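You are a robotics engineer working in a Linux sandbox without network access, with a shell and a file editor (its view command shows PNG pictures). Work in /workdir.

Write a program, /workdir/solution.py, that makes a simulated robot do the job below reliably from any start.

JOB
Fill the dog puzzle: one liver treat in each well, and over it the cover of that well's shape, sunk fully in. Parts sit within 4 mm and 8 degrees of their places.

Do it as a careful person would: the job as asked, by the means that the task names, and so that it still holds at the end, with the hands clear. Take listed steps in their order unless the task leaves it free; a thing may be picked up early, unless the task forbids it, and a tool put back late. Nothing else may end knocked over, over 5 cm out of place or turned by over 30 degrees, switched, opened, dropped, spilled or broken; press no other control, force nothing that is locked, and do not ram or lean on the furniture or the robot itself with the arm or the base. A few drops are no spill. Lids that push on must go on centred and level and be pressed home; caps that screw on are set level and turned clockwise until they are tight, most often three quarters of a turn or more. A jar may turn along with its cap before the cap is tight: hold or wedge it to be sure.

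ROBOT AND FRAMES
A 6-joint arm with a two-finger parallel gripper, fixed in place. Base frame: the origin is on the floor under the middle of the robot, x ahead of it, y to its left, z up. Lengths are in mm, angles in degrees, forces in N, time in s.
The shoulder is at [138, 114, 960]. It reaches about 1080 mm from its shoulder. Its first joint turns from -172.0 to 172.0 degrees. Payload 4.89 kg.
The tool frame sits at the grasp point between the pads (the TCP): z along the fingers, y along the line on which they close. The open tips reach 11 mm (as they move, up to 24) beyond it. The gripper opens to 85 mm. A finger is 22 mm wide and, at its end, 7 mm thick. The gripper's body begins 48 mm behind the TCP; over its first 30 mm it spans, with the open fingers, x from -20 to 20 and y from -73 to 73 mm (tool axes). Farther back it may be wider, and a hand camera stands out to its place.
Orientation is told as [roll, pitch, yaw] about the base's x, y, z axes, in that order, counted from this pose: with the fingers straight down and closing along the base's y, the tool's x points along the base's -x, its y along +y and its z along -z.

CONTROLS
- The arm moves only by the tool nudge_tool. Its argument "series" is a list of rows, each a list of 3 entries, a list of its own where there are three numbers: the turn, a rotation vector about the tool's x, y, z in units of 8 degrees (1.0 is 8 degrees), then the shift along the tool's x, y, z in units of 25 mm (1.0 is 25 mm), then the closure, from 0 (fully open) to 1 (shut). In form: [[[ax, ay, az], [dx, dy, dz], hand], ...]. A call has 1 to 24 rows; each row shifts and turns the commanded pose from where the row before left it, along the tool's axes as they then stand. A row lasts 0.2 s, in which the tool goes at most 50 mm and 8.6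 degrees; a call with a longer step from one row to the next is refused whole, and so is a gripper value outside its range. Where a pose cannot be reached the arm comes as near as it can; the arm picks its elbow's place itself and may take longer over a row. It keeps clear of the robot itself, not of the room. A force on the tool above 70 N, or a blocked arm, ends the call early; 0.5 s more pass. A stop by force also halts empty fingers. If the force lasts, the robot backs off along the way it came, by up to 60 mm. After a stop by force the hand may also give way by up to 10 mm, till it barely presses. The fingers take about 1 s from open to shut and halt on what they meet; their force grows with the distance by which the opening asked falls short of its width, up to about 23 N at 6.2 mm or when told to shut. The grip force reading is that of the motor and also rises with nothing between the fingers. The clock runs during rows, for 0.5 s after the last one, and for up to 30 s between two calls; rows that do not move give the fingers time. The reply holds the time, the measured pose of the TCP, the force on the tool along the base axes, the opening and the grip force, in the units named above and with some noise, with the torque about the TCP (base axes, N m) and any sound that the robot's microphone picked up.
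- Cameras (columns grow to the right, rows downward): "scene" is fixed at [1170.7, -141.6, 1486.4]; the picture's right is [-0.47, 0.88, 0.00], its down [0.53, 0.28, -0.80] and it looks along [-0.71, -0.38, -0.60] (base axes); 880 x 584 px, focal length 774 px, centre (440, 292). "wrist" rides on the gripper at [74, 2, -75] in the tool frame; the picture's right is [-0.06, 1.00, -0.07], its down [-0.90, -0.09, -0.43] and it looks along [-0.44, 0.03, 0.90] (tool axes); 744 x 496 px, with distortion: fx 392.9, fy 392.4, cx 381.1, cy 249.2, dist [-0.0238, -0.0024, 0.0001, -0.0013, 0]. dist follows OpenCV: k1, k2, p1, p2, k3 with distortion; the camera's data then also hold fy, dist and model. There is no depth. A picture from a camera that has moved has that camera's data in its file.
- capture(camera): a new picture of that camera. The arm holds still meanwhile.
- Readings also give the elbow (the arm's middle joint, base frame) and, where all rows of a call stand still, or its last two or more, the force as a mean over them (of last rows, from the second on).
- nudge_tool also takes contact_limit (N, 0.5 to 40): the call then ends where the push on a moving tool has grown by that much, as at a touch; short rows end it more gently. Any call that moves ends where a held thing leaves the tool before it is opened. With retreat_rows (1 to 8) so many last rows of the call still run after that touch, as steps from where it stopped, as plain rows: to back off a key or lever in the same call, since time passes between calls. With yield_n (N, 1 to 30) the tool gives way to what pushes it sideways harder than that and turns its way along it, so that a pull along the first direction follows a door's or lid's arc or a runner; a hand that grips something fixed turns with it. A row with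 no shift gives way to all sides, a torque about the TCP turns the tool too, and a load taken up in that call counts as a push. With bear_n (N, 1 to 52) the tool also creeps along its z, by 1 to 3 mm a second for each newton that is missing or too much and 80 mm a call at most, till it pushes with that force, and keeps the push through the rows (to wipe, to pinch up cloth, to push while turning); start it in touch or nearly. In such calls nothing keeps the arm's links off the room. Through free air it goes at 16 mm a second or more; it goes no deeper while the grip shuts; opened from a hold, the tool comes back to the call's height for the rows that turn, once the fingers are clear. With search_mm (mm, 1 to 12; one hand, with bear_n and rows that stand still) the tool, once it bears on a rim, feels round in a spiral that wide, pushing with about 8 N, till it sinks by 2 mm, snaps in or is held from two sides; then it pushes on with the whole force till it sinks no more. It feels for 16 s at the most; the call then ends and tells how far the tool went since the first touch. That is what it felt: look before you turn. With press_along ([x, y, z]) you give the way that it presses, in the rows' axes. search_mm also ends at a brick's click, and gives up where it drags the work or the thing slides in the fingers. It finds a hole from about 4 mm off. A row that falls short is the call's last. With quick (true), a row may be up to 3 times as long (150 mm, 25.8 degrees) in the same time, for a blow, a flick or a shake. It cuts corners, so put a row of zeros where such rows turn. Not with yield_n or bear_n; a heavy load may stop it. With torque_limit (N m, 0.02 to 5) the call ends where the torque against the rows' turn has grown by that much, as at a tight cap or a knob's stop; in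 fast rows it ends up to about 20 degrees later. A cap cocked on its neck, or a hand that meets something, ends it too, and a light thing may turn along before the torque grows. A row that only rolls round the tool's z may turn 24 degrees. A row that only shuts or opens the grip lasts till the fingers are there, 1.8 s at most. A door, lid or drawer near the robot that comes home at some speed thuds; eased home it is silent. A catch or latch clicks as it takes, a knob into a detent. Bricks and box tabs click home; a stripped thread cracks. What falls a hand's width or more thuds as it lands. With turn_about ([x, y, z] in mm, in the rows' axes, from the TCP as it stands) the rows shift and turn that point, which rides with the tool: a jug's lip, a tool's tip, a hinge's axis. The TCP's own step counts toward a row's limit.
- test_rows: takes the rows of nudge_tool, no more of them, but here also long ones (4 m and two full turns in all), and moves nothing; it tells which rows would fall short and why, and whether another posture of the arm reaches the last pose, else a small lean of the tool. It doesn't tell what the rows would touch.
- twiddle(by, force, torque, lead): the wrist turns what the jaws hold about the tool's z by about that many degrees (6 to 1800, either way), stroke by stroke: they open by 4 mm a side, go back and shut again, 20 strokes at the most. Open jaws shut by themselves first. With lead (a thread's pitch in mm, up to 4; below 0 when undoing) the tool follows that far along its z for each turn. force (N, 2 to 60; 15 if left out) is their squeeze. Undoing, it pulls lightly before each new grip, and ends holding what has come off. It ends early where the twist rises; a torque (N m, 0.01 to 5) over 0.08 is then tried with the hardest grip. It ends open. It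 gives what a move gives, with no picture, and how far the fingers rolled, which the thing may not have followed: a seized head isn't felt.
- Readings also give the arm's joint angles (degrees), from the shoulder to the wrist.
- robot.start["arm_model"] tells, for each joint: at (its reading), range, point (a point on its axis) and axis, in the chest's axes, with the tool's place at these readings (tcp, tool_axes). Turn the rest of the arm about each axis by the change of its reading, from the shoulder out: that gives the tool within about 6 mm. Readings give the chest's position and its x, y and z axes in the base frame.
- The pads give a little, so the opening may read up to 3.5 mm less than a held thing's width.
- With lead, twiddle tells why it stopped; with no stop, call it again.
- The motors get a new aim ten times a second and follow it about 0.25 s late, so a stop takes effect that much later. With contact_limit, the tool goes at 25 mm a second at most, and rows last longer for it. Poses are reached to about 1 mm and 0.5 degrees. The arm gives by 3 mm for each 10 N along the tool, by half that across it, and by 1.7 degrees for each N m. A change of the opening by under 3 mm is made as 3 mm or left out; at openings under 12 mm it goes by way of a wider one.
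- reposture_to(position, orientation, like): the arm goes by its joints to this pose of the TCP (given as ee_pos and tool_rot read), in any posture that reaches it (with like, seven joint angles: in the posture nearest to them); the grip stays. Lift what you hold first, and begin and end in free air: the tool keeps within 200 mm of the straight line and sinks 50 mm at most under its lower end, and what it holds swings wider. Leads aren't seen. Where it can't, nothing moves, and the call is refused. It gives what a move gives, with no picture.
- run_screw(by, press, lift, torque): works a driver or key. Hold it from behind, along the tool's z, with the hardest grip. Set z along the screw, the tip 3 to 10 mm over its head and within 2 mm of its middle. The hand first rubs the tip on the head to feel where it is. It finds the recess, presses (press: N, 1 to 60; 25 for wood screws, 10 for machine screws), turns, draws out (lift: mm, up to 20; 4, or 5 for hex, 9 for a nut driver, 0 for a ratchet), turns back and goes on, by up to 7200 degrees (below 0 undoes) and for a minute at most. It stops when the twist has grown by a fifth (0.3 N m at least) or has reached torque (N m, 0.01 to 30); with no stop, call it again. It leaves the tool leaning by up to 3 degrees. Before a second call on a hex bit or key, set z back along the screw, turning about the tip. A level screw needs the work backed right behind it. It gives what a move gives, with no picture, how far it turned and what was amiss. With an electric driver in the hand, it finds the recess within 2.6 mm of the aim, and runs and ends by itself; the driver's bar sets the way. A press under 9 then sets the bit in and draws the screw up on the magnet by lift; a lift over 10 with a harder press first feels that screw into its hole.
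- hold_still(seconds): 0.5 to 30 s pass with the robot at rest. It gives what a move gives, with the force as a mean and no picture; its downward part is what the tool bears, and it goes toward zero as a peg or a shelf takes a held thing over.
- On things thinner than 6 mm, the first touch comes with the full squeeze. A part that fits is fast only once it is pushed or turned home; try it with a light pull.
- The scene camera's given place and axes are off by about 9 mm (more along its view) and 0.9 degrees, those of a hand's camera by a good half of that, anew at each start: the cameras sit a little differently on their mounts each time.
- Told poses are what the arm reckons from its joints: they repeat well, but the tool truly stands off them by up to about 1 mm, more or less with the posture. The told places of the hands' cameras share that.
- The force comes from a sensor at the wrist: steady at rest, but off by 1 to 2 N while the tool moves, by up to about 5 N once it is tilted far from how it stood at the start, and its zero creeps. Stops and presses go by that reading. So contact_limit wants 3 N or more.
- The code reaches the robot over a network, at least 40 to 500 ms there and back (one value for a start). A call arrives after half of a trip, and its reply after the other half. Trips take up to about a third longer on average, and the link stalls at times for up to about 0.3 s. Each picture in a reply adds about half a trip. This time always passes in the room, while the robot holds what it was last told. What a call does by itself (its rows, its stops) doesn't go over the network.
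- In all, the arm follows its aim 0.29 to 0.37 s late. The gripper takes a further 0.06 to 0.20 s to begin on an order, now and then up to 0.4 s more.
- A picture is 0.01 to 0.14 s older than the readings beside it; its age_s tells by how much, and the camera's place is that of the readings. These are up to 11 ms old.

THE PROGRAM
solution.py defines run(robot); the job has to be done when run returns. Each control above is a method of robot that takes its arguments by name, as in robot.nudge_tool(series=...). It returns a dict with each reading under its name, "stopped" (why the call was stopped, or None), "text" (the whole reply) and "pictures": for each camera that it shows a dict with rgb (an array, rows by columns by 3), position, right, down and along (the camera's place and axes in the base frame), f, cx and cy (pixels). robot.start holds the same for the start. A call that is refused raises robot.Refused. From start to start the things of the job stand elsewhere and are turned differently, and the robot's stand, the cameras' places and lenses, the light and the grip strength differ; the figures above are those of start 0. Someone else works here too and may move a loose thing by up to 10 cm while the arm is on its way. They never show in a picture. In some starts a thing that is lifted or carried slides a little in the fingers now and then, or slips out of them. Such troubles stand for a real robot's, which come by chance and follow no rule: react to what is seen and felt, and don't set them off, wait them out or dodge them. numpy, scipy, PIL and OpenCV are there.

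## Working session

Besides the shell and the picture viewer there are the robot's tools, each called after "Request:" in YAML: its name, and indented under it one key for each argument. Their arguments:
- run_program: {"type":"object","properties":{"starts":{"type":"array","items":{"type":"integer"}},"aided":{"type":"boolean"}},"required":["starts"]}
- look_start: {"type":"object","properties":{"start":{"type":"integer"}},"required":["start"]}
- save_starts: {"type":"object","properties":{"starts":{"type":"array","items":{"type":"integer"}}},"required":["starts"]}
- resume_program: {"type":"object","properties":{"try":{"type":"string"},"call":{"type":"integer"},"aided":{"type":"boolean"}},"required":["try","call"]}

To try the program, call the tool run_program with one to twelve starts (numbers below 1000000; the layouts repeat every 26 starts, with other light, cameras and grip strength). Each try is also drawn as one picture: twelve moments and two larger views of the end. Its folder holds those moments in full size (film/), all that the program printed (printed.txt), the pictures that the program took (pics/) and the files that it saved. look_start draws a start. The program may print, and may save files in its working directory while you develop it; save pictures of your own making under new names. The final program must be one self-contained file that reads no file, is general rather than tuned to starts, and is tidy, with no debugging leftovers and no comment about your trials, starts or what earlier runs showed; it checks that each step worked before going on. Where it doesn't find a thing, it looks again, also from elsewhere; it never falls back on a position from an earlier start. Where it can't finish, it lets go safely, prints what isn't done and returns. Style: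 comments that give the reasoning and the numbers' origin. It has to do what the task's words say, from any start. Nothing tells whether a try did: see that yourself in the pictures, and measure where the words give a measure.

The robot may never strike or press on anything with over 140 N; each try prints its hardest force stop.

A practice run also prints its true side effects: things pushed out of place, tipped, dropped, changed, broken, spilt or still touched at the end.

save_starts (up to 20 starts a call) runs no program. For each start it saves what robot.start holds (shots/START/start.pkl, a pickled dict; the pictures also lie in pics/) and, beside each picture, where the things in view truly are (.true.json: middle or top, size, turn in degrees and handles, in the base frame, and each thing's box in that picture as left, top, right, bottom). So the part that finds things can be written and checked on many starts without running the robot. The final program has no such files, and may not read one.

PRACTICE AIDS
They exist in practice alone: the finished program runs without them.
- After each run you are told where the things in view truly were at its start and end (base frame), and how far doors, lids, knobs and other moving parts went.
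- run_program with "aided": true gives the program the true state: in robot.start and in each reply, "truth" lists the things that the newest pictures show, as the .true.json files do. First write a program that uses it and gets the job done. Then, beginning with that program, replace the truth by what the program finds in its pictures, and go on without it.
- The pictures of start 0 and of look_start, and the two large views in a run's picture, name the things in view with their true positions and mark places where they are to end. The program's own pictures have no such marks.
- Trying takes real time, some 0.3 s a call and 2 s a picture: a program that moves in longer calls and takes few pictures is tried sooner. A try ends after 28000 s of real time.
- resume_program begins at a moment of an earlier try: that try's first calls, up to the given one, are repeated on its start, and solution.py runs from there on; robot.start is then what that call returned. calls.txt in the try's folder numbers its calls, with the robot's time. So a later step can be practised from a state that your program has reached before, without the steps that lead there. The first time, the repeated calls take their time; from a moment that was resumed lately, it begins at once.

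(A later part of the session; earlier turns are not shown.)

```bash
cd /workdir && cat src/00_head.py src/10_shapes.py src/20_vision.py
```

```text
"""Fill the dog puzzle: a liver treat in each well, then the matching cover over it."""
from collections import Counter, namedtuple
from functools import cached_property, lru_cache
from itertools import product

import cv2
import numpy as np
from scipy.spatial.transform import Rotation

UP = np.array([0.0, 0.0, 1.0])


def turn(vector):
    """Rotation matrix of a rotation vector in degrees."""
    return Rotation.from_rotvec(vector, degrees=True).as_matrix()


def turn_of(matrix):
    """Rotation vector, in degrees, of a rotation matrix."""
    return Rotation.from_matrix(matrix).as_rotvec(degrees=True)


def unit(v):
    return v / (np.linalg.norm(v, axis=-1, keepdims=True) + 1e-12)


def angle(a, b):
    return np.degrees(np.arccos(np.clip(np.sum(unit(a) * unit(b), axis=-1), -1, 1)))


def pose(position=(0, 0, 0), rotation=np.eye(3)):
    """A pose as a 4 x 4 matrix."""
    T = np.eye(4)
    T[:3, :3], T[:3, 3] = rotation, position
    return T


def yawed(degrees):
    return pose(rotation=turn(UP * degrees))


def shifted(T, by):
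    return pose(by) @ T


def inverse(T):
    return pose(-T[:3, :3].T @ T[:3, 3], T[:3, :3].T)


def apply(T, points):
    return points @ T[:3, :3].T + T[:3, 3]


def gap(A, B):
    """Distance and angle between two poses."""
    return (np.linalg.norm(A[:3, 3] - B[:3, 3]),
            np.linalg.norm(turn_of(A[:3, :3].T @ B[:3, :3])))


# ----------------------------------------------------------------------------------------------
# The toy. Its measures were taken from close-up pictures and hold for a tray of 240 x 160 mm;
# the whole set comes a few percent larger or smaller, which the program measures as its scale.
# Outlines are signed distances (negative inside), about the middle of a well's pit.
# ----------------------------------------------------------------------------------------------
TRAY_HALF = np.array([120.0, 80.0])
TRAY_HEIGHT = 33.0
RECESS = 7.8        # depth of the shaped step on which a cover rests
PIT_FLOOR = 28.0    # depth, from the tray's top, of the pit that takes the treat
PLAY = 1.15         # between a cover and the wall of its well
PLATE = 12.0        # thickness of a cover without its knob
KNOB_TOP = 30.0
KNOB_RADIUS = 7.65
KNOB_CHAMFER = 2.65
CUBE = 15.5         # edge of a treat, as its outline shows in a picture
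CUBE_ROUNDING = 2.25
GRIP = 16.0         # width of a treat, and of a knob, between the pads
BOARD = 12.0        # the board under the tray (not part of the set, so never scaled)

TREAT = "treat"
# The covers in the leaflet's order, with the middle of each well in the tray's frame.
WELLS = {"house": (75, 37), "heart": (0, 37), "bone": (-75, 37),
         "hexagon": (75, -37), "round": (0, -37), "square": (-75, -37)}
# The turn after which a shape looks the same (for the disc: the step in which turns are tried).
PERIOD = {"house": 360, "heart": 360, "bone": 180, "hexagon": 60, "round": 15, "square": 90,
          TREAT: 90}


def polygon(x, y, corners):
    corners = np.array(corners, float)
    distance, inside = np.inf, True
    for a, b in zip(corners, np.roll(corners, -1, 0)):
        e, u, v = b - a, x - a[0], y - a[1]
        t = np.clip((u * e[0] + v * e[1]) / (e @ e), 0, 1)
        distance = np.minimum(distance, np.hypot(u - t * e[0], v - t * e[1]))
        inside = inside & (e[0] * v > e[1] * u)
    return np.where(inside, -distance, distance)


def ring(count):
    """Unit vectors evenly round the z axis."""
    a = np.arange(count) * 2 * np.pi / count
    return np.column_stack([np.cos(a), np.sin(a), 0 * a])


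def rounded_box(x, y, half_x, half_y, radius):
    u, v = abs(x) - half_x + radius, abs(y) - half_y + radius
    return np.hypot(np.maximum(u, 0), np.maximum(v, 0)) + np.minimum(np.maximum(u, v), 0) - radius


def heart(x, y):
    """Each half is the hull of a lobe and the rounded tip."""
    lobe, lobe_radius, tip, tip_radius = np.array([11.9, 7.9]), 16.6, np.array([0, -23.5]), 4.8
    length, e = np.linalg.norm(tip - lobe), unit(tip - lobe)
    slope = (lobe_radius - tip_radius) / length
    x, y = abs(x) - lobe[0], y - lobe[1]
    u, v = x * e[0] + y * e[1], abs(x * e[1] - y * e[0])
    t = np.clip(u - v * slope / np.sqrt(1 - slope ** 2), 0, length)
    return np.hypot(u - t, v) - lobe_radius + slope * t


class Outline:
    """A flat shape: a table of its signed distance, and points along its rim."""

    def __init__(self, distance, half=48.0, cell=0.25, spacing=2.0):
        self.half, self.cell = half, cell
        axis = np.arange(-half, half + cell, cell)
        self.table = distance(*np.meshgrid(axis, axis))
        contours = cv2.findContours((self.table < 0).astype(np.uint8), cv2.RETR_EXTERNAL,
                                    cv2.CHAIN_APPROX_NONE)[0]
        x, y = axis[contours[0][::round(spacing / cell), 0]].T
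        self.normals = unit(np.column_stack([distance(x + 0.01, y) - distance(x - 0.01, y),
                                             distance(x, y + 0.01) - distance(x, y - 0.01), 0 * x]))
        self.points = np.column_stack([x, y, 0 * x]) - self.normals * distance(x, y)[:, None]
        self.tangents = np.cross(UP, self.normals)

    def distance(self, points):
        near = np.clip(points[..., :2], -self.half, self.half)
        i = np.rint((near + self.half) / self.cell).astype(int)
        return self.table[i[..., 1], i[..., 0]] + abs(points[..., :2] - near).max(-1)


RIM = {
    "house": Outline(lambda x, y: polygon(x, y, [(-18.5, -18.5), (18.5, -18.5), (18.5, 7.9),
                                                 (0, 25.4), (-18.5, 7.9)]) - 3.7),
    "heart": Outline(heart),
    "bone": Outline(lambda x, y: np.minimum(np.hypot(abs(x) - 19, abs(y) - 10.5) - 12.5,
                                            rounded_box(x, y, 19, 16.7, 0))),
    "hexagon": Outline(lambda x, y: polygon(x, y, 23.3 * ring(6)[:, :2]) - 4.4),
    "round": Outline(lambda x, y: np.hypot(x, y) - 25.6),
    "square": Outline(lambda x, y: rounded_box(x, y, 22.7, 22.7, 5.6)),
}
PIT = Outline(lambda x, y: polygon(x, y, 13.6 * ring(12)[:, :2]))
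TRAY = Outline(lambda x, y: rounded_box(x, y, *TRAY_HALF, 16), half=160, cell=1.0, spacing=5.0)


def toward(points, eye, height):
    """Where the lines of sight from the points to the eye pass the given height."""
    return points + (eye - points) * ((height - points[:, 2:]) / (eye[2] - points[:, 2:] + 1e-9))


def join(pieces):
    return tuple(np.concatenate(column) for column in zip(*pieces))


# The three functions below give the edges that an eye sees of a thing, as points and tangents.
# The eye and the edges are in the thing's frame. That of the tray lies in its top face; those
# of a cover and a treat lie in the middle of their undersides.
def tray_edges(eye, covered=()):
    pieces = [(TRAY.points, TRAY.tangents)]
    for name, (x, y) in WELLS.items():
        if name not in covered:
            rim, middle = RIM[name], np.array([x, y, 0])
            pit = PIT.points - RECESS * UP
            seen = rim.distance(toward(pit, eye - middle, 0)) < -1
            pieces += [(rim.points + middle, rim.tangents), (pit[seen] + middle, PIT.tangents[seen])]
    return join(pieces)


def cover_edges(eye, name):
    rim, around = RIM[name], ring(24)
    foot = rim.points - PLAY * rim.normals
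    near, far = (PLATE, 0) if eye[2] > PLATE / 2 else (0, PLATE)
    wall = rim.distance(toward(foot + far * UP, eye, near)) > 1 - PLAY
    points, tangents = join([(foot + near * UP, rim.tangents),
                             (foot[wall] + far * UP, rim.tangents[wall])])
    # The knob: the far half of its shoulder, the near half of its root, its flanks, its flat top.
    shoulder = KNOB_TOP - KNOB_CHAMFER
    back = around[around @ eye < KNOB_RADIUS + 0.15 * eye[2]]
    front = around[around @ eye > KNOB_RADIUS + 0.15 * eye[2]]
    flank = KNOB_RADIUS * unit(np.cross(UP, eye))
    slant = np.hypot(eye[0], eye[1]) / np.linalg.norm(eye)
    heights = np.linspace(PLATE + 2, shoulder - 2, int(9 * slant))[:, None] * UP
    upright = np.broadcast_to(UP, heights.shape)
    knob, along = join([(KNOB_RADIUS * back + shoulder * UP, np.cross(UP, back)),
                        (KNOB_RADIUS * front + PLATE * UP, np.cross(UP, front)),
                        (heights + flank, upright), (heights - flank, upright)])
    if near == 0:
        seen = rim.distance(toward(knob, eye, 0)) > 0
        return join([(points, tangents), (knob[seen], along[seen])])
    seen = np.all([np.hypot(*toward(points, eye, h)[:, :2].T) > KNOB_RADIUS + 1
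                   for h in (PLATE + 4, PLATE + 10, shoulder)], axis=0)
    top = (KNOB_RADIUS - KNOB_CHAMFER) * around[::2] + KNOB_TOP * UP
    return join([(points[seen], tangents[seen]), (knob, along), (top, np.cross(UP, around[::2]))])


def treat_edges(eye):
    """The silhouette of a rounded cube: each edge between a seen face and an unseen one."""
    core, middle = CUBE / 2 - CUBE_ROUNDING, CUBE / 2 * UP
    eye, pieces = eye - middle, []
    for k in range(3):
        along, u, v = np.roll(np.eye(3), k, axis=0)
        for a, b in ((u, v), (u, -v), (-u, v), (-u, -v)):
            da, db = eye @ a - CUBE / 2, eye @ b - CUBE / 2
            if da * db < 0:
                slant = np.hypot(da, db) / np.linalg.norm(eye)
                count = round(8 * slant)
                steps = ((np.arange(count) + 0.5) / max(count, 1) * 2 - 1)[:, None] * core
                line = middle + core * (a + b) + CUBE_ROUNDING * unit(a * abs(db) + b * abs(da))
                pieces.append((line + steps * along, np.tile(along, (count, 1))))
    return join(pieces)


def edges_of(kind):
    return treat_edges if kind == TREAT else lambda eye: cover_edges(eye, kind)


# ----------------------------------------------------------------------------------------------
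# Seeing. Colours and light change too much to be trusted, so things are placed by fitting their
# edges to the pictures; colour only proposes where to try.
# ----------------------------------------------------------------------------------------------
BINS = 12           # edge directions told apart in the coarse search


def tip_reach(opening):
    """How far the fingertips reach beyond the TCP: an arc from 11 mm (open) to 24 mm (shut)."""
    return 24 - 13 * ((opening - 10) / 75) ** 2


def sample(image, uv):
    """The image at pixel positions given as an array of shape (rows, columns, 2)."""
    return cv2.remap(image, uv.astype(np.float32), None, cv2.INTER_LINEAR,
                     borderMode=cv2.BORDER_REPLICATE)


def camera_pose(picture):
    axes = np.column_stack([picture["right"], picture["down"], picture["along"]])
    return pose(picture["position"], Rotation.from_matrix(axes).as_matrix())


class Mount:
    """The hand camera's pose in the tool frame: as told, and as measured on the tray."""

    def __init__(self, tool, picture):
        self.told = self.true = inverse(tool) @ camera_pose(picture)
        self.upper_edge = np.degrees(np.arctan(picture["cy"] / picture["f"]))

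    def ray(self, margin):
        """The line of sight, in the tool frame, so many degrees below the picture's upper edge.
        Up there the fingers and what they hold are out of the way."""
        return self.true[:3, :3] @ turn([self.upper_edge - margin, 0, 0]) @ UP


class View:
    """A picture with its camera. A hand picture also knows where the tool and fingers were."""

    def __init__(self, picture, mount=None, opening=85.0):
        self.mount, self.told = mount, camera_pose(picture)
        self.focal = np.array([picture["f"], picture.get("fy", picture["f"])])
        self.centre = np.array([picture["cx"], picture["cy"]])
        self.distortion = picture.get("dist", np.zeros(5))
        self.size = np.array(picture["rgb"].shape[1::-1])
        self.usable = np.zeros(picture["rgb"].shape[:2], np.uint8)
        self.usable[4:-4, 4:-4] = 1
        if mount:
            self.tool = self.told @ inverse(mount.told)
            self.blank_fingers(opening)
        # Logarithms make contrast independent of the light. For edges the two colour differences
        # count more than brightness: they have less grain, and shadows hardly show in them.
        r, g, b = cv2.split(np.log(picture["rgb"].astype(np.float32) + 25))
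        self.colour = cv2.merge([cv2.GaussianBlur((r + g + b) / 3, (0, 0), 0.9),
                                 cv2.GaussianBlur(1.5 * (r - g), (0, 0), 1.4),
                                 cv2.GaussianBlur((r + g) / 2 - b, (0, 0), 1.4)])
        dx, dy = (cv2.Scharr(self.colour * np.float32([1, 1, 2]), -1, *order, scale=1 / 32)
                  for order in ((1, 0), (0, 1)))
        self.tensor = cv2.merge([(dx * dx).sum(2), (dx * dy).sum(2), (dy * dy).sum(2)])
        # Most of a picture is plain, so the median gradient measures the grain.
        self.grain = max(5 * np.median(self.tensor[::4, ::4, ::2].sum(2)), 0.012 ** 2)
        self.spread = {}

    @property
    def camera(self):
        return self.tool @ self.mount.true if self.mount else self.told

    def blank(self, points):
        """Leave out of account what a convex body with these corners hides."""
        hull = cv2.convexHull(self.project(points).astype(np.int32))
        cv2.fillConvexPoly(self.usable, hull, 0)
        cv2.polylines(self.usable, [hull], True, 0, 9)
        self.spread = {}

    def blank_fingers(self, opening):
        inner, tip = opening / 2 - 1.5, tip_reach(opening) + 1.5
        pad = [(12.5, inner, tip), (12.5, inner + 11, tip), (14, inner + 20, tip - 22),
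               (12.5, inner, tip - 42), (16, inner + 30, tip - 42)]
        links = [(21, inner + 4, tip - 40), (21, inner + 36, tip - 40), (21, 75, -48), (21, 0, -48)]
        for side in (1, -1):
            for piece in (pad, links):
                corners = np.array([(s * x, side * y, z) for x, y, z in piece for s in (1, -1)])
                X = apply(inverse(self.mount.true), corners)
                uv = X[:, :2] / X[:, 2:] * self.focal + self.centre
                cv2.fillConvexPoly(self.usable, cv2.convexHull(uv.astype(np.int32)), 0)

    def project(self, points):
        X = apply(inverse(self.camera), points)
        # Far outside the picture the lens polynomial would fold back into it: hence the clip.
        x, y = np.moveaxis(np.clip(X[..., :2] / np.maximum(X[..., 2:], 1e-3), -1.3, 1.3), -1, 0)
        k1, k2, p1, p2, k3 = self.distortion
        r = x * x + y * y
        radial = 1 + r * (k1 + r * (k2 + r * k3))
        return np.stack([x * radial + 2 * p1 * x * y + p2 * (r + 2 * x * x),
                         y * radial + 2 * p2 * x * y + p1 * (r + 2 * y * y)],
                        axis=-1) * self.focal + self.centre

    def shows(self, uv):
        i = np.clip(np.rint(uv), 0, self.size - 1).astype(int)
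        return self.usable[i[..., 1], i[..., 0]] > 0

    def sees(self, points):
        return self.shows(self.project(points))

    def colour_at(self, points):
        """The median colour at those of the points that the picture shows."""
        uv = self.project(points)
        shown = self.shows(uv)
        return np.median(sample(self.colour, uv[None, shown | ~shown.any()])[0], axis=0)

    def range_to(self, point):
        return np.linalg.norm(point - self.camera[:3, 3])

    def outline(self, edges, T, scale):
        """A thing's edges as points in the room, their pixels and their normals in the picture."""
        points, tangents = edges(apply(inverse(T), self.camera[:3, 3]) / scale)
        both = apply(T, np.stack([points, points + 0.1 * tangents]) * scale)
        uv, ahead = self.project(both)
        return both[0], uv, unit((ahead - uv)[:, ::-1] * [-1, 1])

    def nearest_edges(self, uv, normals, reach):
        """Offset (px) along each normal to the likeliest edge there, and its clearness (0 to 1)."""
        steps = np.arange(-np.ceil(reach) - 1, np.ceil(reach) + 2)
        xx, xy, yy = np.moveaxis(sample(self.tensor, uv[:, None] + steps[:, None] * normals[:, None]),
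                                 -1, 0)
        nx, ny = normals[:, :1], normals[:, 1:]
        across = np.maximum(xx * nx * nx + 2 * xy * nx * ny + yy * ny * ny, 0)
        clear = across / (across + self.grain) * (across / (xx + yy + 1e-12)) ** 4
        slope = np.sqrt(across)
        a, b, c = slope[:, :-2], slope[:, 1:-1], slope[:, 2:]
        offset = steps[1:-1] + np.clip(0.5 * (a - c) / (a - 2 * b + c - 1e-9), -0.5, 0.5)
        clear = clear[:, 1:-1] * (b >= a) * (b > c)
        best = np.argmax(clear * b ** 0.3 * np.exp(-(offset / reach) ** 2), axis=1)
        rows = np.arange(len(uv))
        return offset[rows, best], clear[rows, best]

    def edge_maps(self, reach):
        """Per edge direction: how clearly such an edge runs within reach (px) of each pixel."""
        if reach not in self.spread:
            xx, xy, yy = cv2.split(self.tensor)
            energy = xx + yy + 1e-12
            clear = energy / (energy + 3 * self.grain) * self.usable
            disc = cv2.getStructuringElement(cv2.MORPH_ELLIPSE, (2 * reach - 1, 2 * reach - 1))
            maps = []
            for c, s, _ in ring(2 * BINS)[:BINS].tolist():
                aligned = cv2.pow((xx * c * c + 2 * xy * c * s + yy * s * s) / energy, 8)
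                maps.append(cv2.GaussianBlur(cv2.dilate(clear * aligned, disc), (0, 0), reach / 2))
            self.spread[reach] = (255 * np.array(maps)).astype(np.uint8)
        return self.spread[reach]


def edge_equations(view, edges, T, scale, reach):
    """Weighted linear equations that draw a thing's edges onto those of a picture. The unknowns:
    its shift and turn (6), its growth (1), and the camera's shift and turn on its mount (6)."""
    points, uv, normals = view.outline(edges, T, scale)
    offset, clear = view.nearest_edges(uv, normals, reach)
    camera = view.camera
    X = apply(inverse(camera), points)
    depth = np.maximum(X[:, 2:], 1)
    pull = np.column_stack([normals, -(normals * X[:, :2] / depth).sum(1)]) * view.focal[0] / depth
    world, lever = pull @ camera[:3, :3].T, points - T[:3, 3]
    rows = np.column_stack([world, np.radians(np.cross(lever, world)), (lever * world).sum(1),
                            -pull, -np.radians(np.cross(X, pull))])
    weight = np.sqrt(view.shows(uv) * clear) / (1 + (2 * offset / reach) ** 2)
    return rows * weight[:, None], offset * weight


def agreement(views, edges, T, scale, least=0.4):
    """The share of a thing's edges in view that the pictures show within about 0.6 mm. If less
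    than the least share of them is in view, the rest counts as missing."""
    found = shown = total = 0
    for view in views:
        _, uv, normals = view.outline(edges, T, scale)
        width = max(1.0, 0.6 * view.focal[0] / view.range_to(T[:3, 3]))
        offset, clear = view.nearest_edges(uv, normals, 1.5 * width)
        usable = view.shows(uv)
        found += np.sum(usable * clear * np.exp(-0.5 * (offset / width) ** 2))
        shown, total = shown + usable.sum(), total + len(uv)
    return found / max(shown, least * total, 1)


def refine(views, edges, T, scale, slack, prior=None, reaches=(3, 2, 2, 1.3, 1.3, 0.8, 0.8)):
    """Fit a pose to the pictures, seeking edges within a shrinking reach (mm). slack tells how
    far (mm, degrees) it may stray from the prior pose, along and about the axes given with it."""
    prior, axes = prior or (T, np.eye(3))
    stiff = np.kron(np.eye(2), axes.T) / np.array(slack, float)[:, None]
    for reach in reaches:
        away = np.r_[T[:3, 3] - prior[:3, 3], turn_of(T[:3, :3] @ prior[:3, :3].T)]
        pieces = [(stiff, -stiff @ away)]
        for view in views:
            pixels = max(2.0, reach * view.focal[0] / view.range_to(T[:3, 3]))
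            rows, offset = edge_equations(view, edges, T, scale, pixels)
            pieces.append((rows[:, :6], offset))
        step = np.linalg.lstsq(*join(pieces), rcond=None)[0]
        T = pose(T[:3, 3] + step[:3], turn(step[3:]) @ T[:3, :3])
    return T


def slide(views, edges, guesses, scale, radius, keep, axes=np.eye(3)[:2], step=1.5):
    """Coarse search: slide each guessed pose over a grid, and return the best few of them."""
    line = np.arange(-radius, radius + 0.1, step)
    shifts = np.stack(np.meshgrid(line, line), -1).reshape(-1, 2) @ axes
    middle = guesses[0][:3, 3]
    totals = np.zeros((len(guesses), len(shifts)))
    for view in views:
        maps = view.edge_maps(int(np.clip(step * view.focal[0] / view.range_to(middle), 1, 5)))
        for total, T in zip(totals, guesses):
            points, uv, normals = view.outline(edges, T, scale)
            centre = points.mean(0)
            moves = np.rint(view.project(centre + shifts) - view.project(centre)).astype(int)
            uv = np.rint(uv).astype(int)
            u = np.clip(uv[:, :1] + moves[:, 0], 0, view.size[0] - 1)
            v = np.clip(uv[:, 1:] + moves[:, 1], 0, view.size[1] - 1)
            direction = np.rint(np.arctan2(normals[:, 1:], normals[:, :1]) / np.pi * BINS)
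            total += maps[direction.astype(int) % BINS, v, u].mean(0)
    order = np.argsort(-totals.max(1))[:keep]
    return [shifted(guesses[i], shifts[totals[i].argmax()]) for i in order]


def level_grid(middle, half, cell):
    """Points of a level square, as an array like a picture."""
    line = np.arange(-half, half + cell, cell)
    x, y = np.meshgrid(line, line)
    return np.dstack([x, y, 0 * x]) + middle


def peaks(score, count, apart):
    """Indices of the highest local maxima."""
    top = (score == cv2.dilate(score, np.ones((2 * apart + 1,) * 2, np.uint8))) & (score > 0)
    return sorted(zip(*np.nonzero(top)), key=lambda i: -score[i])[:count]


def spot_tray(view, middle, half, count):
    """Rough (match, pose, scale) guesses of the tray: the picture is laid flat on the level of
    its top, and searched for a light slab with six darker wells."""
    cell = 3.0
    grid = level_grid(middle, half, cell)
    uv = view.project(grid)

    def detail(image):
        return cv2.GaussianBlur(image, (0, 0), 0.8) - cv2.GaussianBlur(image, (0, 0), 6)

    # The tanh keeps black pits, bright covers and glare from outweighing the faint well walls.
    flat = np.tanh(detail(sample(view.colour, uv)[..., 0]) / 0.1) * view.shows(uv)
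    patch = level_grid(np.zeros(3), 150, cell)
    best, which, trials = np.zeros(flat.shape, np.float32), np.zeros(flat.shape, int), []
    for scale in (0.93, 1.0, 1.07):
        model = sum(-1.0 * (RIM[name].distance(patch / scale - [x, y, 0]) < 0)
                    - (PIT.distance(patch / scale - [x, y, 0]) < 0) * 0.5
                    for name, (x, y) in WELLS.items())
        model = np.tanh(detail(model) / 0.3) * (TRAY.distance(patch / scale) < 0)
        model = (model / abs(model).sum()).astype(np.float32)
        for yaw in range(0, 360, 5):
            spin = cv2.getRotationMatrix2D(((len(patch) - 1) / 2,) * 2, -yaw, 1)
            score = cv2.filter2D(flat, -1, cv2.warpAffine(model, spin, model.shape),
                                 borderType=cv2.BORDER_CONSTANT)
            which[score > best] = len(trials)
            best = np.maximum(best, score)
            trials.append((yaw, scale))
    return [(best[i], pose(grid[i]) @ yawed(trials[which[i]][0]), trials[which[i]][1])
            for i in peaks(best, count, 30)]


def align_mount(views, T, scale):
    """First guess at the camera's shift on its mount: that shift turns with the hand, and so makes
    the tray seem to lie somewhere else in each view. Returns the tray's pose."""
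    mount, pieces = views[0].mount, [(0.1 * np.eye(6), np.zeros(6))]
    for view in views:
        seems = slide([view], tray_edges, [T], scale, radius=36, keep=1, step=2.0)[0]
        sight = unit(T[:3, 3] - view.camera[:3, 3])
        across = np.eye(3) - np.outer(sight, sight)
        pieces.append((np.hstack([across, -across @ view.camera[:3, :3]]),
                       across @ (seems[:3, 3] - T[:3, 3])))
    step = np.linalg.lstsq(*join(pieces), rcond=None)[0]
    mount.true = mount.true @ pose(step[3:])
    return shifted(T, step[:3])


def calibrate(views, T, scale, reaches):
    """Fit the tray's pose and scale together with the hand camera's place on its mount. Views
    with the hand turned and leaned in different ways tell the two apart."""
    mount = views[0].mount
    # The tray is level; the mount is told to some 5 mm and half a degree.
    stiff = np.diag(1 / np.array([1e3, 1e3, 30, 0.02, 0.02, 1e3, 0.1, 3, 3, 3, 0.3, 0.3, 0.3]))
    for reach in reaches:
        off = inverse(mount.told) @ mount.true
        away = np.r_[0, 0, 0, np.degrees(np.cross(UP, T[:3, 2])), 0, off[:3, 3], turn_of(off[:3, :3])]
        pieces = [edge_equations(view, tray_edges, T, scale, reach) for view in views]
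        step = np.linalg.lstsq(*join(pieces + [(stiff, -stiff @ away)]), rcond=None)[0]
        T = pose(T[:3, 3] + step[:3], turn(step[3:6]) @ T[:3, :3])
        scale *= 1 + step[6]
        mount.true = mount.true @ pose(step[7:10], turn(step[10:]))
    return T, scale
```

```bash
cd /workdir && cat src/30_bench.py src/40_find.py
```

```text
# ----------------------------------------------------------------------------------------------
# The bench: what is known to lie where, and how much room that leaves.
# ----------------------------------------------------------------------------------------------
COMPASS = ring(36)
TALL = 380.0        # above the table, what bottles and jars come up to
# Agreement of a fit: chance edges give about 0.3, a thing in plain view 0.6 to 0.9.
MAYBE, FOUND, SURE = 0.3, 0.42, 0.52


def slab(outline_distance, z, bottom, top):
    """Signed distance from a flat shape that reaches from bottom to top."""
    d, h = outline_distance, np.maximum(bottom - z, z - top)
    return np.hypot(np.maximum(d, 0), np.maximum(h, 0)) + np.minimum(np.maximum(d, h), 0)


class Part:
    """A treat or a cover, with how well the pictures bear out its pose (0 to 1)."""

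    def __init__(self, kind, T, scale, match=1.0):
        self.kind, self.pose, self.scale, self.match = kind, T, scale, match

    @property
    def middle(self):
        return apply(self.pose, CUBE / 2 * self.scale * UP)

    @cached_property
    def skin(self):
        """Points on its surface."""
        if self.kind == TREAT:
            points = (np.mgrid[-1:2, -1:2, 0:3].reshape(3, -1).T) * CUBE / 2
        else:
            rim = (RIM[self.kind].points - PLAY * RIM[self.kind].normals)[::3]
            points = np.vstack([rim, rim + PLATE * UP, KNOB_RADIUS * ring(8) + KNOB_TOP * UP])
        return apply(self.pose, points * self.scale)

    def distance(self, points):
        p = apply(inverse(self.pose), points) / self.scale
        x, y, z = np.moveaxis(p, -1, 0)
        if self.kind == TREAT:
            return self.scale * slab(rounded_box(x, y, CUBE / 2, CUBE / 2, CUBE_ROUNDING), z, 0, CUBE)
        return self.scale * np.minimum(slab(RIM[self.kind].distance(p) + PLAY, z, 0, PLATE),
                                       slab(np.hypot(x, y) - KNOB_RADIUS, z, 0, KNOB_TOP))


class Bench:
    def __init__(self, base):
        self.tray, self.scale = None, 1.0
        self.board = None               # pose and half sizes, once seen
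        self.loose = []                 # parts that lie about
        self.liver = None               # the treats' colour, once seen
        self.filled, self.covered = set(), set()
        # Strange things, some of them glass, stand round the work and can't be mapped. So the
        # hand keeps to a convex yard round the robot's stand, the tray and the parts.
        self.yard = COMPASS @ base + 400

    @property
    def board_top(self):
        return self.tray[2, 3] - TRAY_HEIGHT * self.scale

    @property
    def table(self):
        return self.board_top - BOARD

    @property
    def ceiling(self):
        """The height at which the hand and what it carries pass over everything in the yard."""
        return max([self.tray[2, 3] + 4] + [part.skin[:, 2].max() for part in self.parts]) + 16

    @property
    def parts(self):
        return ([part for part in self.loose if part.match > FOUND]
                + [self.seat(name, name) for name in self.covered])

    def on_tray(self, x, y, depth=0.0):
        return self.tray @ pose(np.array([x, y, -depth]) * self.scale)

    def seat(self, kind, well):
        """The part as it is to lie in that well."""
        return Part(kind, self.on_tray(*WELLS[well], PIT_FLOOR if kind == TREAT else RECESS),
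                    self.scale)

    def well_of(self, part):
        """The well in which the part lies as it should, or None. A cover caught on the rim is
        tilted by 9 degrees or 4 mm high at least; a treat on top of another is 16 mm high."""
        aside, high, tilt = (6, 8, 30) if part.kind == TREAT else (3.5, 2.5, 5)
        for well in WELLS if part.kind == TREAT else [part.kind]:
            off = inverse(self.seat(part.kind, well).pose) @ part.pose
            if np.hypot(*off[:2, 3]) < aside and abs(off[2, 3]) < high and angle(off[:3, 2], UP) < tilt:
                return well
        return None

    def credit(self, part):
        """A fit's match, less something if it floats or sinks in (a picture tells heights poorly)
        and if it lies upside down (without the faint edges of the knob, any cover fits better)."""
        clearance = self.fixed_distance(part.skin).min() if self.board else 0
        return (part.match - np.clip(0.015 * (abs(clearance) - 2), 0, 0.1 if clearance > 0 else 0.2)
                - 0.1 * (part.pose[2, 2] < -0.3))

    def over_tray(self, point):
        return TRAY.distance(apply(inverse(self.tray), point) / self.scale) < 10

    def tray_edges(self, eye):
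        return tray_edges(eye, self.covered)

    def tray_distance(self, points):
        p = apply(inverse(self.tray), points) / self.scale
        z = p[..., 2]
        distance = slab(rounded_box(p[..., 0], p[..., 1], *TRAY_HALF, 16), z, -TRAY_HEIGHT, 0)
        for name, middle in WELLS.items():
            q = p[..., :2] - middle
            hollow = np.minimum(slab(RIM[name].distance(q), z, -RECESS, 1e3),
                                slab(PIT.distance(q), z, -PIT_FLOOR, 1e3))
            distance = np.maximum(distance, -hollow)
        return distance * self.scale

    def off_board(self, points):
        """Signed distance from the board's outline."""
        T, half = self.board
        p = apply(inverse(T), points)
        return rounded_box(p[..., 0], p[..., 1], *half, 10)

    def fixed_distance(self, points):
        z = points[..., 2]
        board = slab(self.off_board(points), z, self.table, self.board_top) if self.board else np.inf
        return np.minimum(np.minimum(z - self.table, board), self.tray_distance(points))

    def distance(self, points):
        """Distance from the nearest thing on the bench."""
        return np.min([self.fixed_distance(points)] + [p.distance(points) for p in self.parts], axis=0)

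    def claim_tray(self):
        outline = apply(self.tray, TRAY.points * self.scale)
        self.yard = np.maximum(self.yard, (outline @ COMPASS.T).max(0) + 30)

    def claim_part(self, part):
        self.yard = np.maximum(self.yard, COMPASS @ part.middle + 45)

    def trespass(self, points, radii=0.0):
        """How far the points, or balls round them, stick out of the yard."""
        beyond = (points @ COMPASS.T - self.yard).max(-1)
        return max(0.0, (np.minimum(beyond, self.table + TALL - points[..., 2]) + radii).max())


# ----------------------------------------------------------------------------------------------
# Finding the board and the loose parts.
# ----------------------------------------------------------------------------------------------
# How each part typically stands out from the wood and table round it, in View.colour's channels.
TINT = {"house": (-0.31, -0.70, -0.75), "heart": (-0.21, 0.90, 0.15), "bone": (0.30, -0.10, -0.08),
        "hexagon": (-0.14, 0.19, -0.51), "round": (0.0, 0.10, 0.74), "square": (-0.36, -0.81, -0.03),
        TREAT: (-0.35, 0.30, 0.10)}
TINTED = 0.15       # likeness below which a thing has not got a part's colour
TREAT_SHOWS = 0.95  # treat_contrast is about 0.4 for an empty pit and 1.7 for a filled one
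LEVEL = (5, 5, 0.4, 0.02, 0.02, 10)     # slack of a thing that lies flat at a known height
FREE = (5, 5, 3, 10, 10, 20)


def likeness(contrast, kind):
    """0 to 1. Brightness counts half, because shadows and glare change it."""
    d, tint = contrast * [0.5, 1, 1], np.array(TINT[kind]) * [0.5, 1, 1]
    along = np.maximum(d @ unit(tint), 0)
    return (np.minimum(along / (0.6 * np.linalg.norm(tint)), 1)
            * (along / (np.linalg.norm(d, axis=-1) + 1e-6)) ** 4)


def liver_likeness(colour, bench):
    """0 to 1. The treats share one hue to about 0.02, so once that is known they can be told even
    from a table that is nearly as red."""
    if bench.liver is None:
        return 0.0
    return np.exp(-np.sum(((colour - bench.liver)[..., 1:] / 0.08) ** 2, axis=-1))


def edge_field(colour, grain):
    """The edges of a flattened picture as complex numbers of size 0 to 1. They point at twice
    the angle of the gradient, so that a step up and a step down are the same."""
    edge = ((cv2.Sobel(colour, -1, 1, 0) + 1j * cv2.Sobel(colour, -1, 0, 1)) ** 2).sum(2) / 64
    return edge / (abs(edge) + 6 * grain)


def outline_score(field, rim, cells_per_mm):
    """How much of an outline, in its best turn, the edges show round each cell."""
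    half = int(40 * cells_per_mm)
    best = 0
    for yaw in range(0, 360, 10):
        points, normals = apply(yawed(yaw), rim.points), apply(yawed(yaw), rim.normals)
        column, row, _ = np.rint(points * cells_per_mm).astype(int).T + half
        model = np.zeros((2 * half + 1,) * 2, np.complex64)
        np.add.at(model, (row, column), (normals[:, 0] + 1j * normals[:, 1]) ** 2 / len(points))
        best = np.maximum(best, cv2.filter2D(field.real, -1, model.real)
                          + cv2.filter2D(field.imag, -1, model.imag))
    return best


def blobs(view, bench):
    """(strength, kind, point) of patches that have a part's colour and size."""
    cell = 2.5
    grid = level_grid(bench.on_tray(0, 0, TRAY_HEIGHT)[:3, 3], 460, cell)
    uv = view.project(grid)
    colour, shown = sample(view.colour, uv), view.shows(uv).astype(np.float32)
    # The background is the median over a hand's width; OpenCV wants 8 bits for that.
    packed = np.clip((colour - [4.4, 0.3, 0.3]) * 100 + 128, 0, 255).astype(np.uint8)
    contrast = (packed.astype(np.float32) - cv2.medianBlur(packed, 45)) / 100
    found = []
    for kind in TINT:
        like = likeness(contrast, kind) + (liver_likeness(colour, bench) if kind == TREAT else 0)
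        like = (like * shown).astype(np.float32)
        width, count = (5.0, 14) if kind == TREAT else (15.0, 3)
        score = (cv2.GaussianBlur(like, (0, 0), width / cell)
                 - 1.2 * cv2.GaussianBlur(like, (0, 0), 2.2 * width / cell))
        if kind == "bone":      # as pale as wood, china and glare, but with a telling outline
            field = edge_field(colour, view.grain) * shown
            score = 0.5 * score + outline_score(field, RIM[kind], 0.97 * bench.scale / cell)
        found += [(score[i], kind, grid[i]) for i in peaks(score, count, 4) if score[i] > 0.1]
    return found


def colours_of(views, part):
    """The colour at a part's pose, and how that stands out from the ground round it."""
    inner, outer = (4, 20) if part.kind == TREAT else (14, 42)
    face = apply(part.pose, (inner * ring(16) + 11 * UP) * part.scale)
    own, around = (np.array([view.colour_at(points) for view in views])
                   for points in (face, part.middle + outer * ring(24)))
    return np.median(own, axis=0), np.median(own - around, axis=0)


def tint_of(views, part, bench):
    """How much the colour at a part's pose is that of such a part."""
    own, contrast = colours_of(views, part)
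    if part.kind == TREAT and bench.liver is not None:
        return max(liver_likeness(own, bench), likeness(contrast, TREAT) / 4)
    return likeness(contrast, part.kind)


def treat_contrast(view, seat):
    """A pit's floor is plain brown, but a treat in it shows lighter and redder on black. Only the
    darkest of the ring round it counts, since a slanting view also shows the lit wall there."""
    middle, around = (sample(view.colour, view.project(apply(seat.pose, points[None] * seat.scale)))
                      for points in (3 * ring(12) + CUBE * UP, 10.5 * ring(24) + (CUBE + 2) * UP))
    return np.median(middle @ [1, 3, 0]) - np.percentile(around @ [1, 3, 0], 15)


def stance(eye, point, height, tilt=(0, 0, 0)):
    """The pose of a part whose middle is seen along that line of sight, if it lies at that height."""
    return pose(toward(point[None], eye, height + CUBE / 2)[0], turn(tilt)) @ pose(-CUBE / 2 * UP)


def stances(kind, eye, point, bench):
    """The usual ways for a part to lie, but for its turn."""
    top = bench.tray[2, 3]
    heights = [bench.table, bench.board_top]
    if bench.over_tray(stance(eye, point, top)[:3, 3]):
        depths = (0, RECESS, PIT_FLOOR - GRIP, PIT_FLOOR) if kind == TREAT else (0, RECESS)
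        heights += [top - depth * bench.scale for depth in depths]
    result = [stance(eye, point, height) for height in heights]
    if kind != TREAT:       # across the board's edge
        result += [stance(eye, point, bench.board_top - 4, 19 * axis) for axis in ring(8)]
    return result


def odd_stances(kind, eye, point, bench):
    """How a part may lie after a fall: on or against another, on its side or on its knob."""
    raised = np.array([0, 13]) + (-2 if kind == TREAT else 3)
    heights = raised + (bench.tray[2, 3] - 6 if bench.over_tray(point) else bench.board_top)
    tilts = (15, 35) if kind == TREAT else (20, 42, 65, 90, 115, 137, 158)
    turns = [tilt * axis for tilt in tilts for axis in ring(12)] + [(0, 0, 0)]
    turns += [] if kind == TREAT else [(180, 0, 0)]
    return [stance(eye, point, height, tilt) for height, tilt in product(heights, turns)]


def righted(kind, T, bench):
    """A nearly level cover looks much the same from both sides. Its knob is taken to point up,
    unless the plate then floats by about the knob's length."""
    down, up = sorted([T, T @ pose(PLATE * bench.scale * UP, turn([0, 180, 0]))], key=lambda T: T[2, 2])
    floats = bench.board and bench.fixed_distance(Part(kind, up, bench.scale).skin).min() > 15
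    return down if floats else up


def locate(kind, views, starts, bench, radius=9, step=1.5):
    """The best fit of such a part near any of the given poses, however it is turned."""
    edges, scale = edges_of(kind), bench.scale
    guesses = [T @ yawed(yaw) for T in starts for yaw in range(0, PERIOD[kind], 15)]
    fits = [refine(views, edges, T, scale, LEVEL if kind == TREAT and T[2, 2] > 0.99 else FREE)
            for T in slide(views, edges, guesses, scale, radius, 6 + len(starts) // 8, step=step)]
    if kind != TREAT:
        fits = [righted(kind, T, bench) if abs(T[2, 2]) > 0.9 else T for T in fits]
    return max((Part(kind, T, scale, agreement(views, edges, T, scale)) for T in fits), key=bench.credit)


def locate_held(view, held):
    """The part in the fingers. Between flat pads it can only slide along them, swing about the
    closing line, and spin about its knob; the less of that a fit needs, the likelier it is."""
    kind, scale = held.kind, held.scale
    edges, axes, start = edges_of(kind), view.tool[:3, :3], view.tool @ held.pose
    if kind == TREAT:       # only two of its edges show, which can tell no more than a small shift
        starts, slack = [start], (0.4, 0.1, 0.4, 0.05, 0.5, 0.05)
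    else:
        pads, slack = view.tool @ pose(16 * UP), (1, 1, 2, 0.3, 1, 3)
        spins = [0] if kind == "round" else range(-16, 17, 8)
        guesses = [pads @ pose(rotation=turn([0, swing, 0])) @ inverse(pads) @ start @ yawed(spin)
                   for swing, spin in product(range(-24, 25, 8), spins)]
        starts = ([shifted(start, -sag * UP) for sag in range(0, 9, 2)]
                  + slide([view], edges, guesses, scale, 8, keep=4, axes=axes.T[::2], step=1.0))
    poses = [refine([view], edges, T, scale, slack, (T, axes)) for T in starts]
    fits = [Part(kind, inverse(view.tool) @ T, scale, agreement([view], edges, T, scale))
            for T in poses]
    return max(fits, key=lambda fit: fit.match - np.dot(gap(fit.pose, held.pose), (0.015, 0.005)))


def nearest_views(views, point):
    return sorted((view for view in views if view.sees(point + 10 * ring(4)).all()),
                  key=lambda view: view.range_to(point))[:4]


def candidates(kind, leads, views, bench, known):
    """Fits of such a part at its strongest leads, apart from those on known things."""
    tried = []
    for _, _, point, eye in (lead for lead in leads if lead[1] == kind):
        if len(tried) == (24 if kind == TREAT else 6):
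            break
        if any(part.distance(toward(point[None], eye, part.middle[2])) < 2 for part in known + tried):
            continue
        showing = nearest_views(views, point)
        if showing:
            part = locate(kind, showing, stances(kind, eye, point, bench), bench)
            part.match *= min(1, tint_of(showing, part, bench) / (2 * TINTED))
            tried.append(part)
    return tried


def find_parts(views, bench):
    """The loose parts that the pictures show, the covers first: their knobs look like treats.
    A cover that fits nowhere may lie askew, so its likeliest places are kept for a closer look."""
    leads = sorted(((strength, kind, point, view.camera[:3, 3]) for view in views
                    for strength, kind, point in blobs(view, bench)), key=lambda lead: -lead[0])
    parts, known = [], [bench.seat(name, name) for name in bench.covered]
    for kinds, count, least in ((set(WELLS) - bench.covered, 4, MAYBE / 3), ([TREAT], 10, MAYBE)):
        fits = [part for kind in kinds for part in candidates(kind, leads, views, bench, known)]
        for part in sorted(fits, key=lambda part: -part.match):
            same = [other for other in parts if other.kind == part.kind]
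            if len(same) == count or (same and part.kind != TREAT and same[0].match > SURE):
                continue
            if part.match > least and all(other.distance(part.middle) > 4 for other in known):
                parts.append(part)
                known += [part] if part.match > FOUND else []
    livers = [colours_of([view], part)[0] for part in parts if part.kind == TREAT and part.match > SURE
              for view in nearest_views(views, part.middle)]
    if bench.liver is None and len(livers) > 2:
        bench.liver = np.median(livers, axis=0)
        return find_parts(views, bench)
    return parts


def find_board(views, bench):
    """Pose and half sizes of the board: the rectangle of about 500 x 256 mm, turned by up to 30
    degrees against the tray, along which the flattened pictures show the most edges."""
    cell = 2.0
    patch = level_grid(np.zeros(3), 380, cell)
    frame = bench.on_tray(0, 0, TRAY_HEIGHT)
    field, count = 0, 1
    for view in views:
        uv = view.project(apply(frame, patch))
        field = field + view.shows(uv) * edge_field(sample(view.colour, uv), view.grain)
        count = count + view.shows(uv)
    field, best = field / count, (0.12, None)
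    for yaw in np.arange(-30, 30.1, 0.5):
        spin = cv2.getRotationMatrix2D(((len(patch) - 1) / 2,) * 2, yaw, 1)
        across = cv2.warpAffine((field * np.exp(-2j * np.radians(yaw))).real, spin, field.shape)
        ends, sides = cv2.blur(np.maximum(across, 0), (1, 115)), cv2.blur(np.maximum(-across, 0), (231, 1))
        for a, b in product(range(117, 134, 2), range(59, 70)):
            score = (ends[b:-b, 2 * a:] + ends[b:-b, :-2 * a]
                     + sides[2 * b:, a:-a] + sides[:-2 * b, a:-a]) / 4
            _, top, _, (column, row) = cv2.minMaxLoc(score)
            if top > best[0]:
                best = top, (frame @ yawed(yaw) @ pose(patch[row + b, column + a]),
                             cell * np.array([a, b]))
    return best[1]
```

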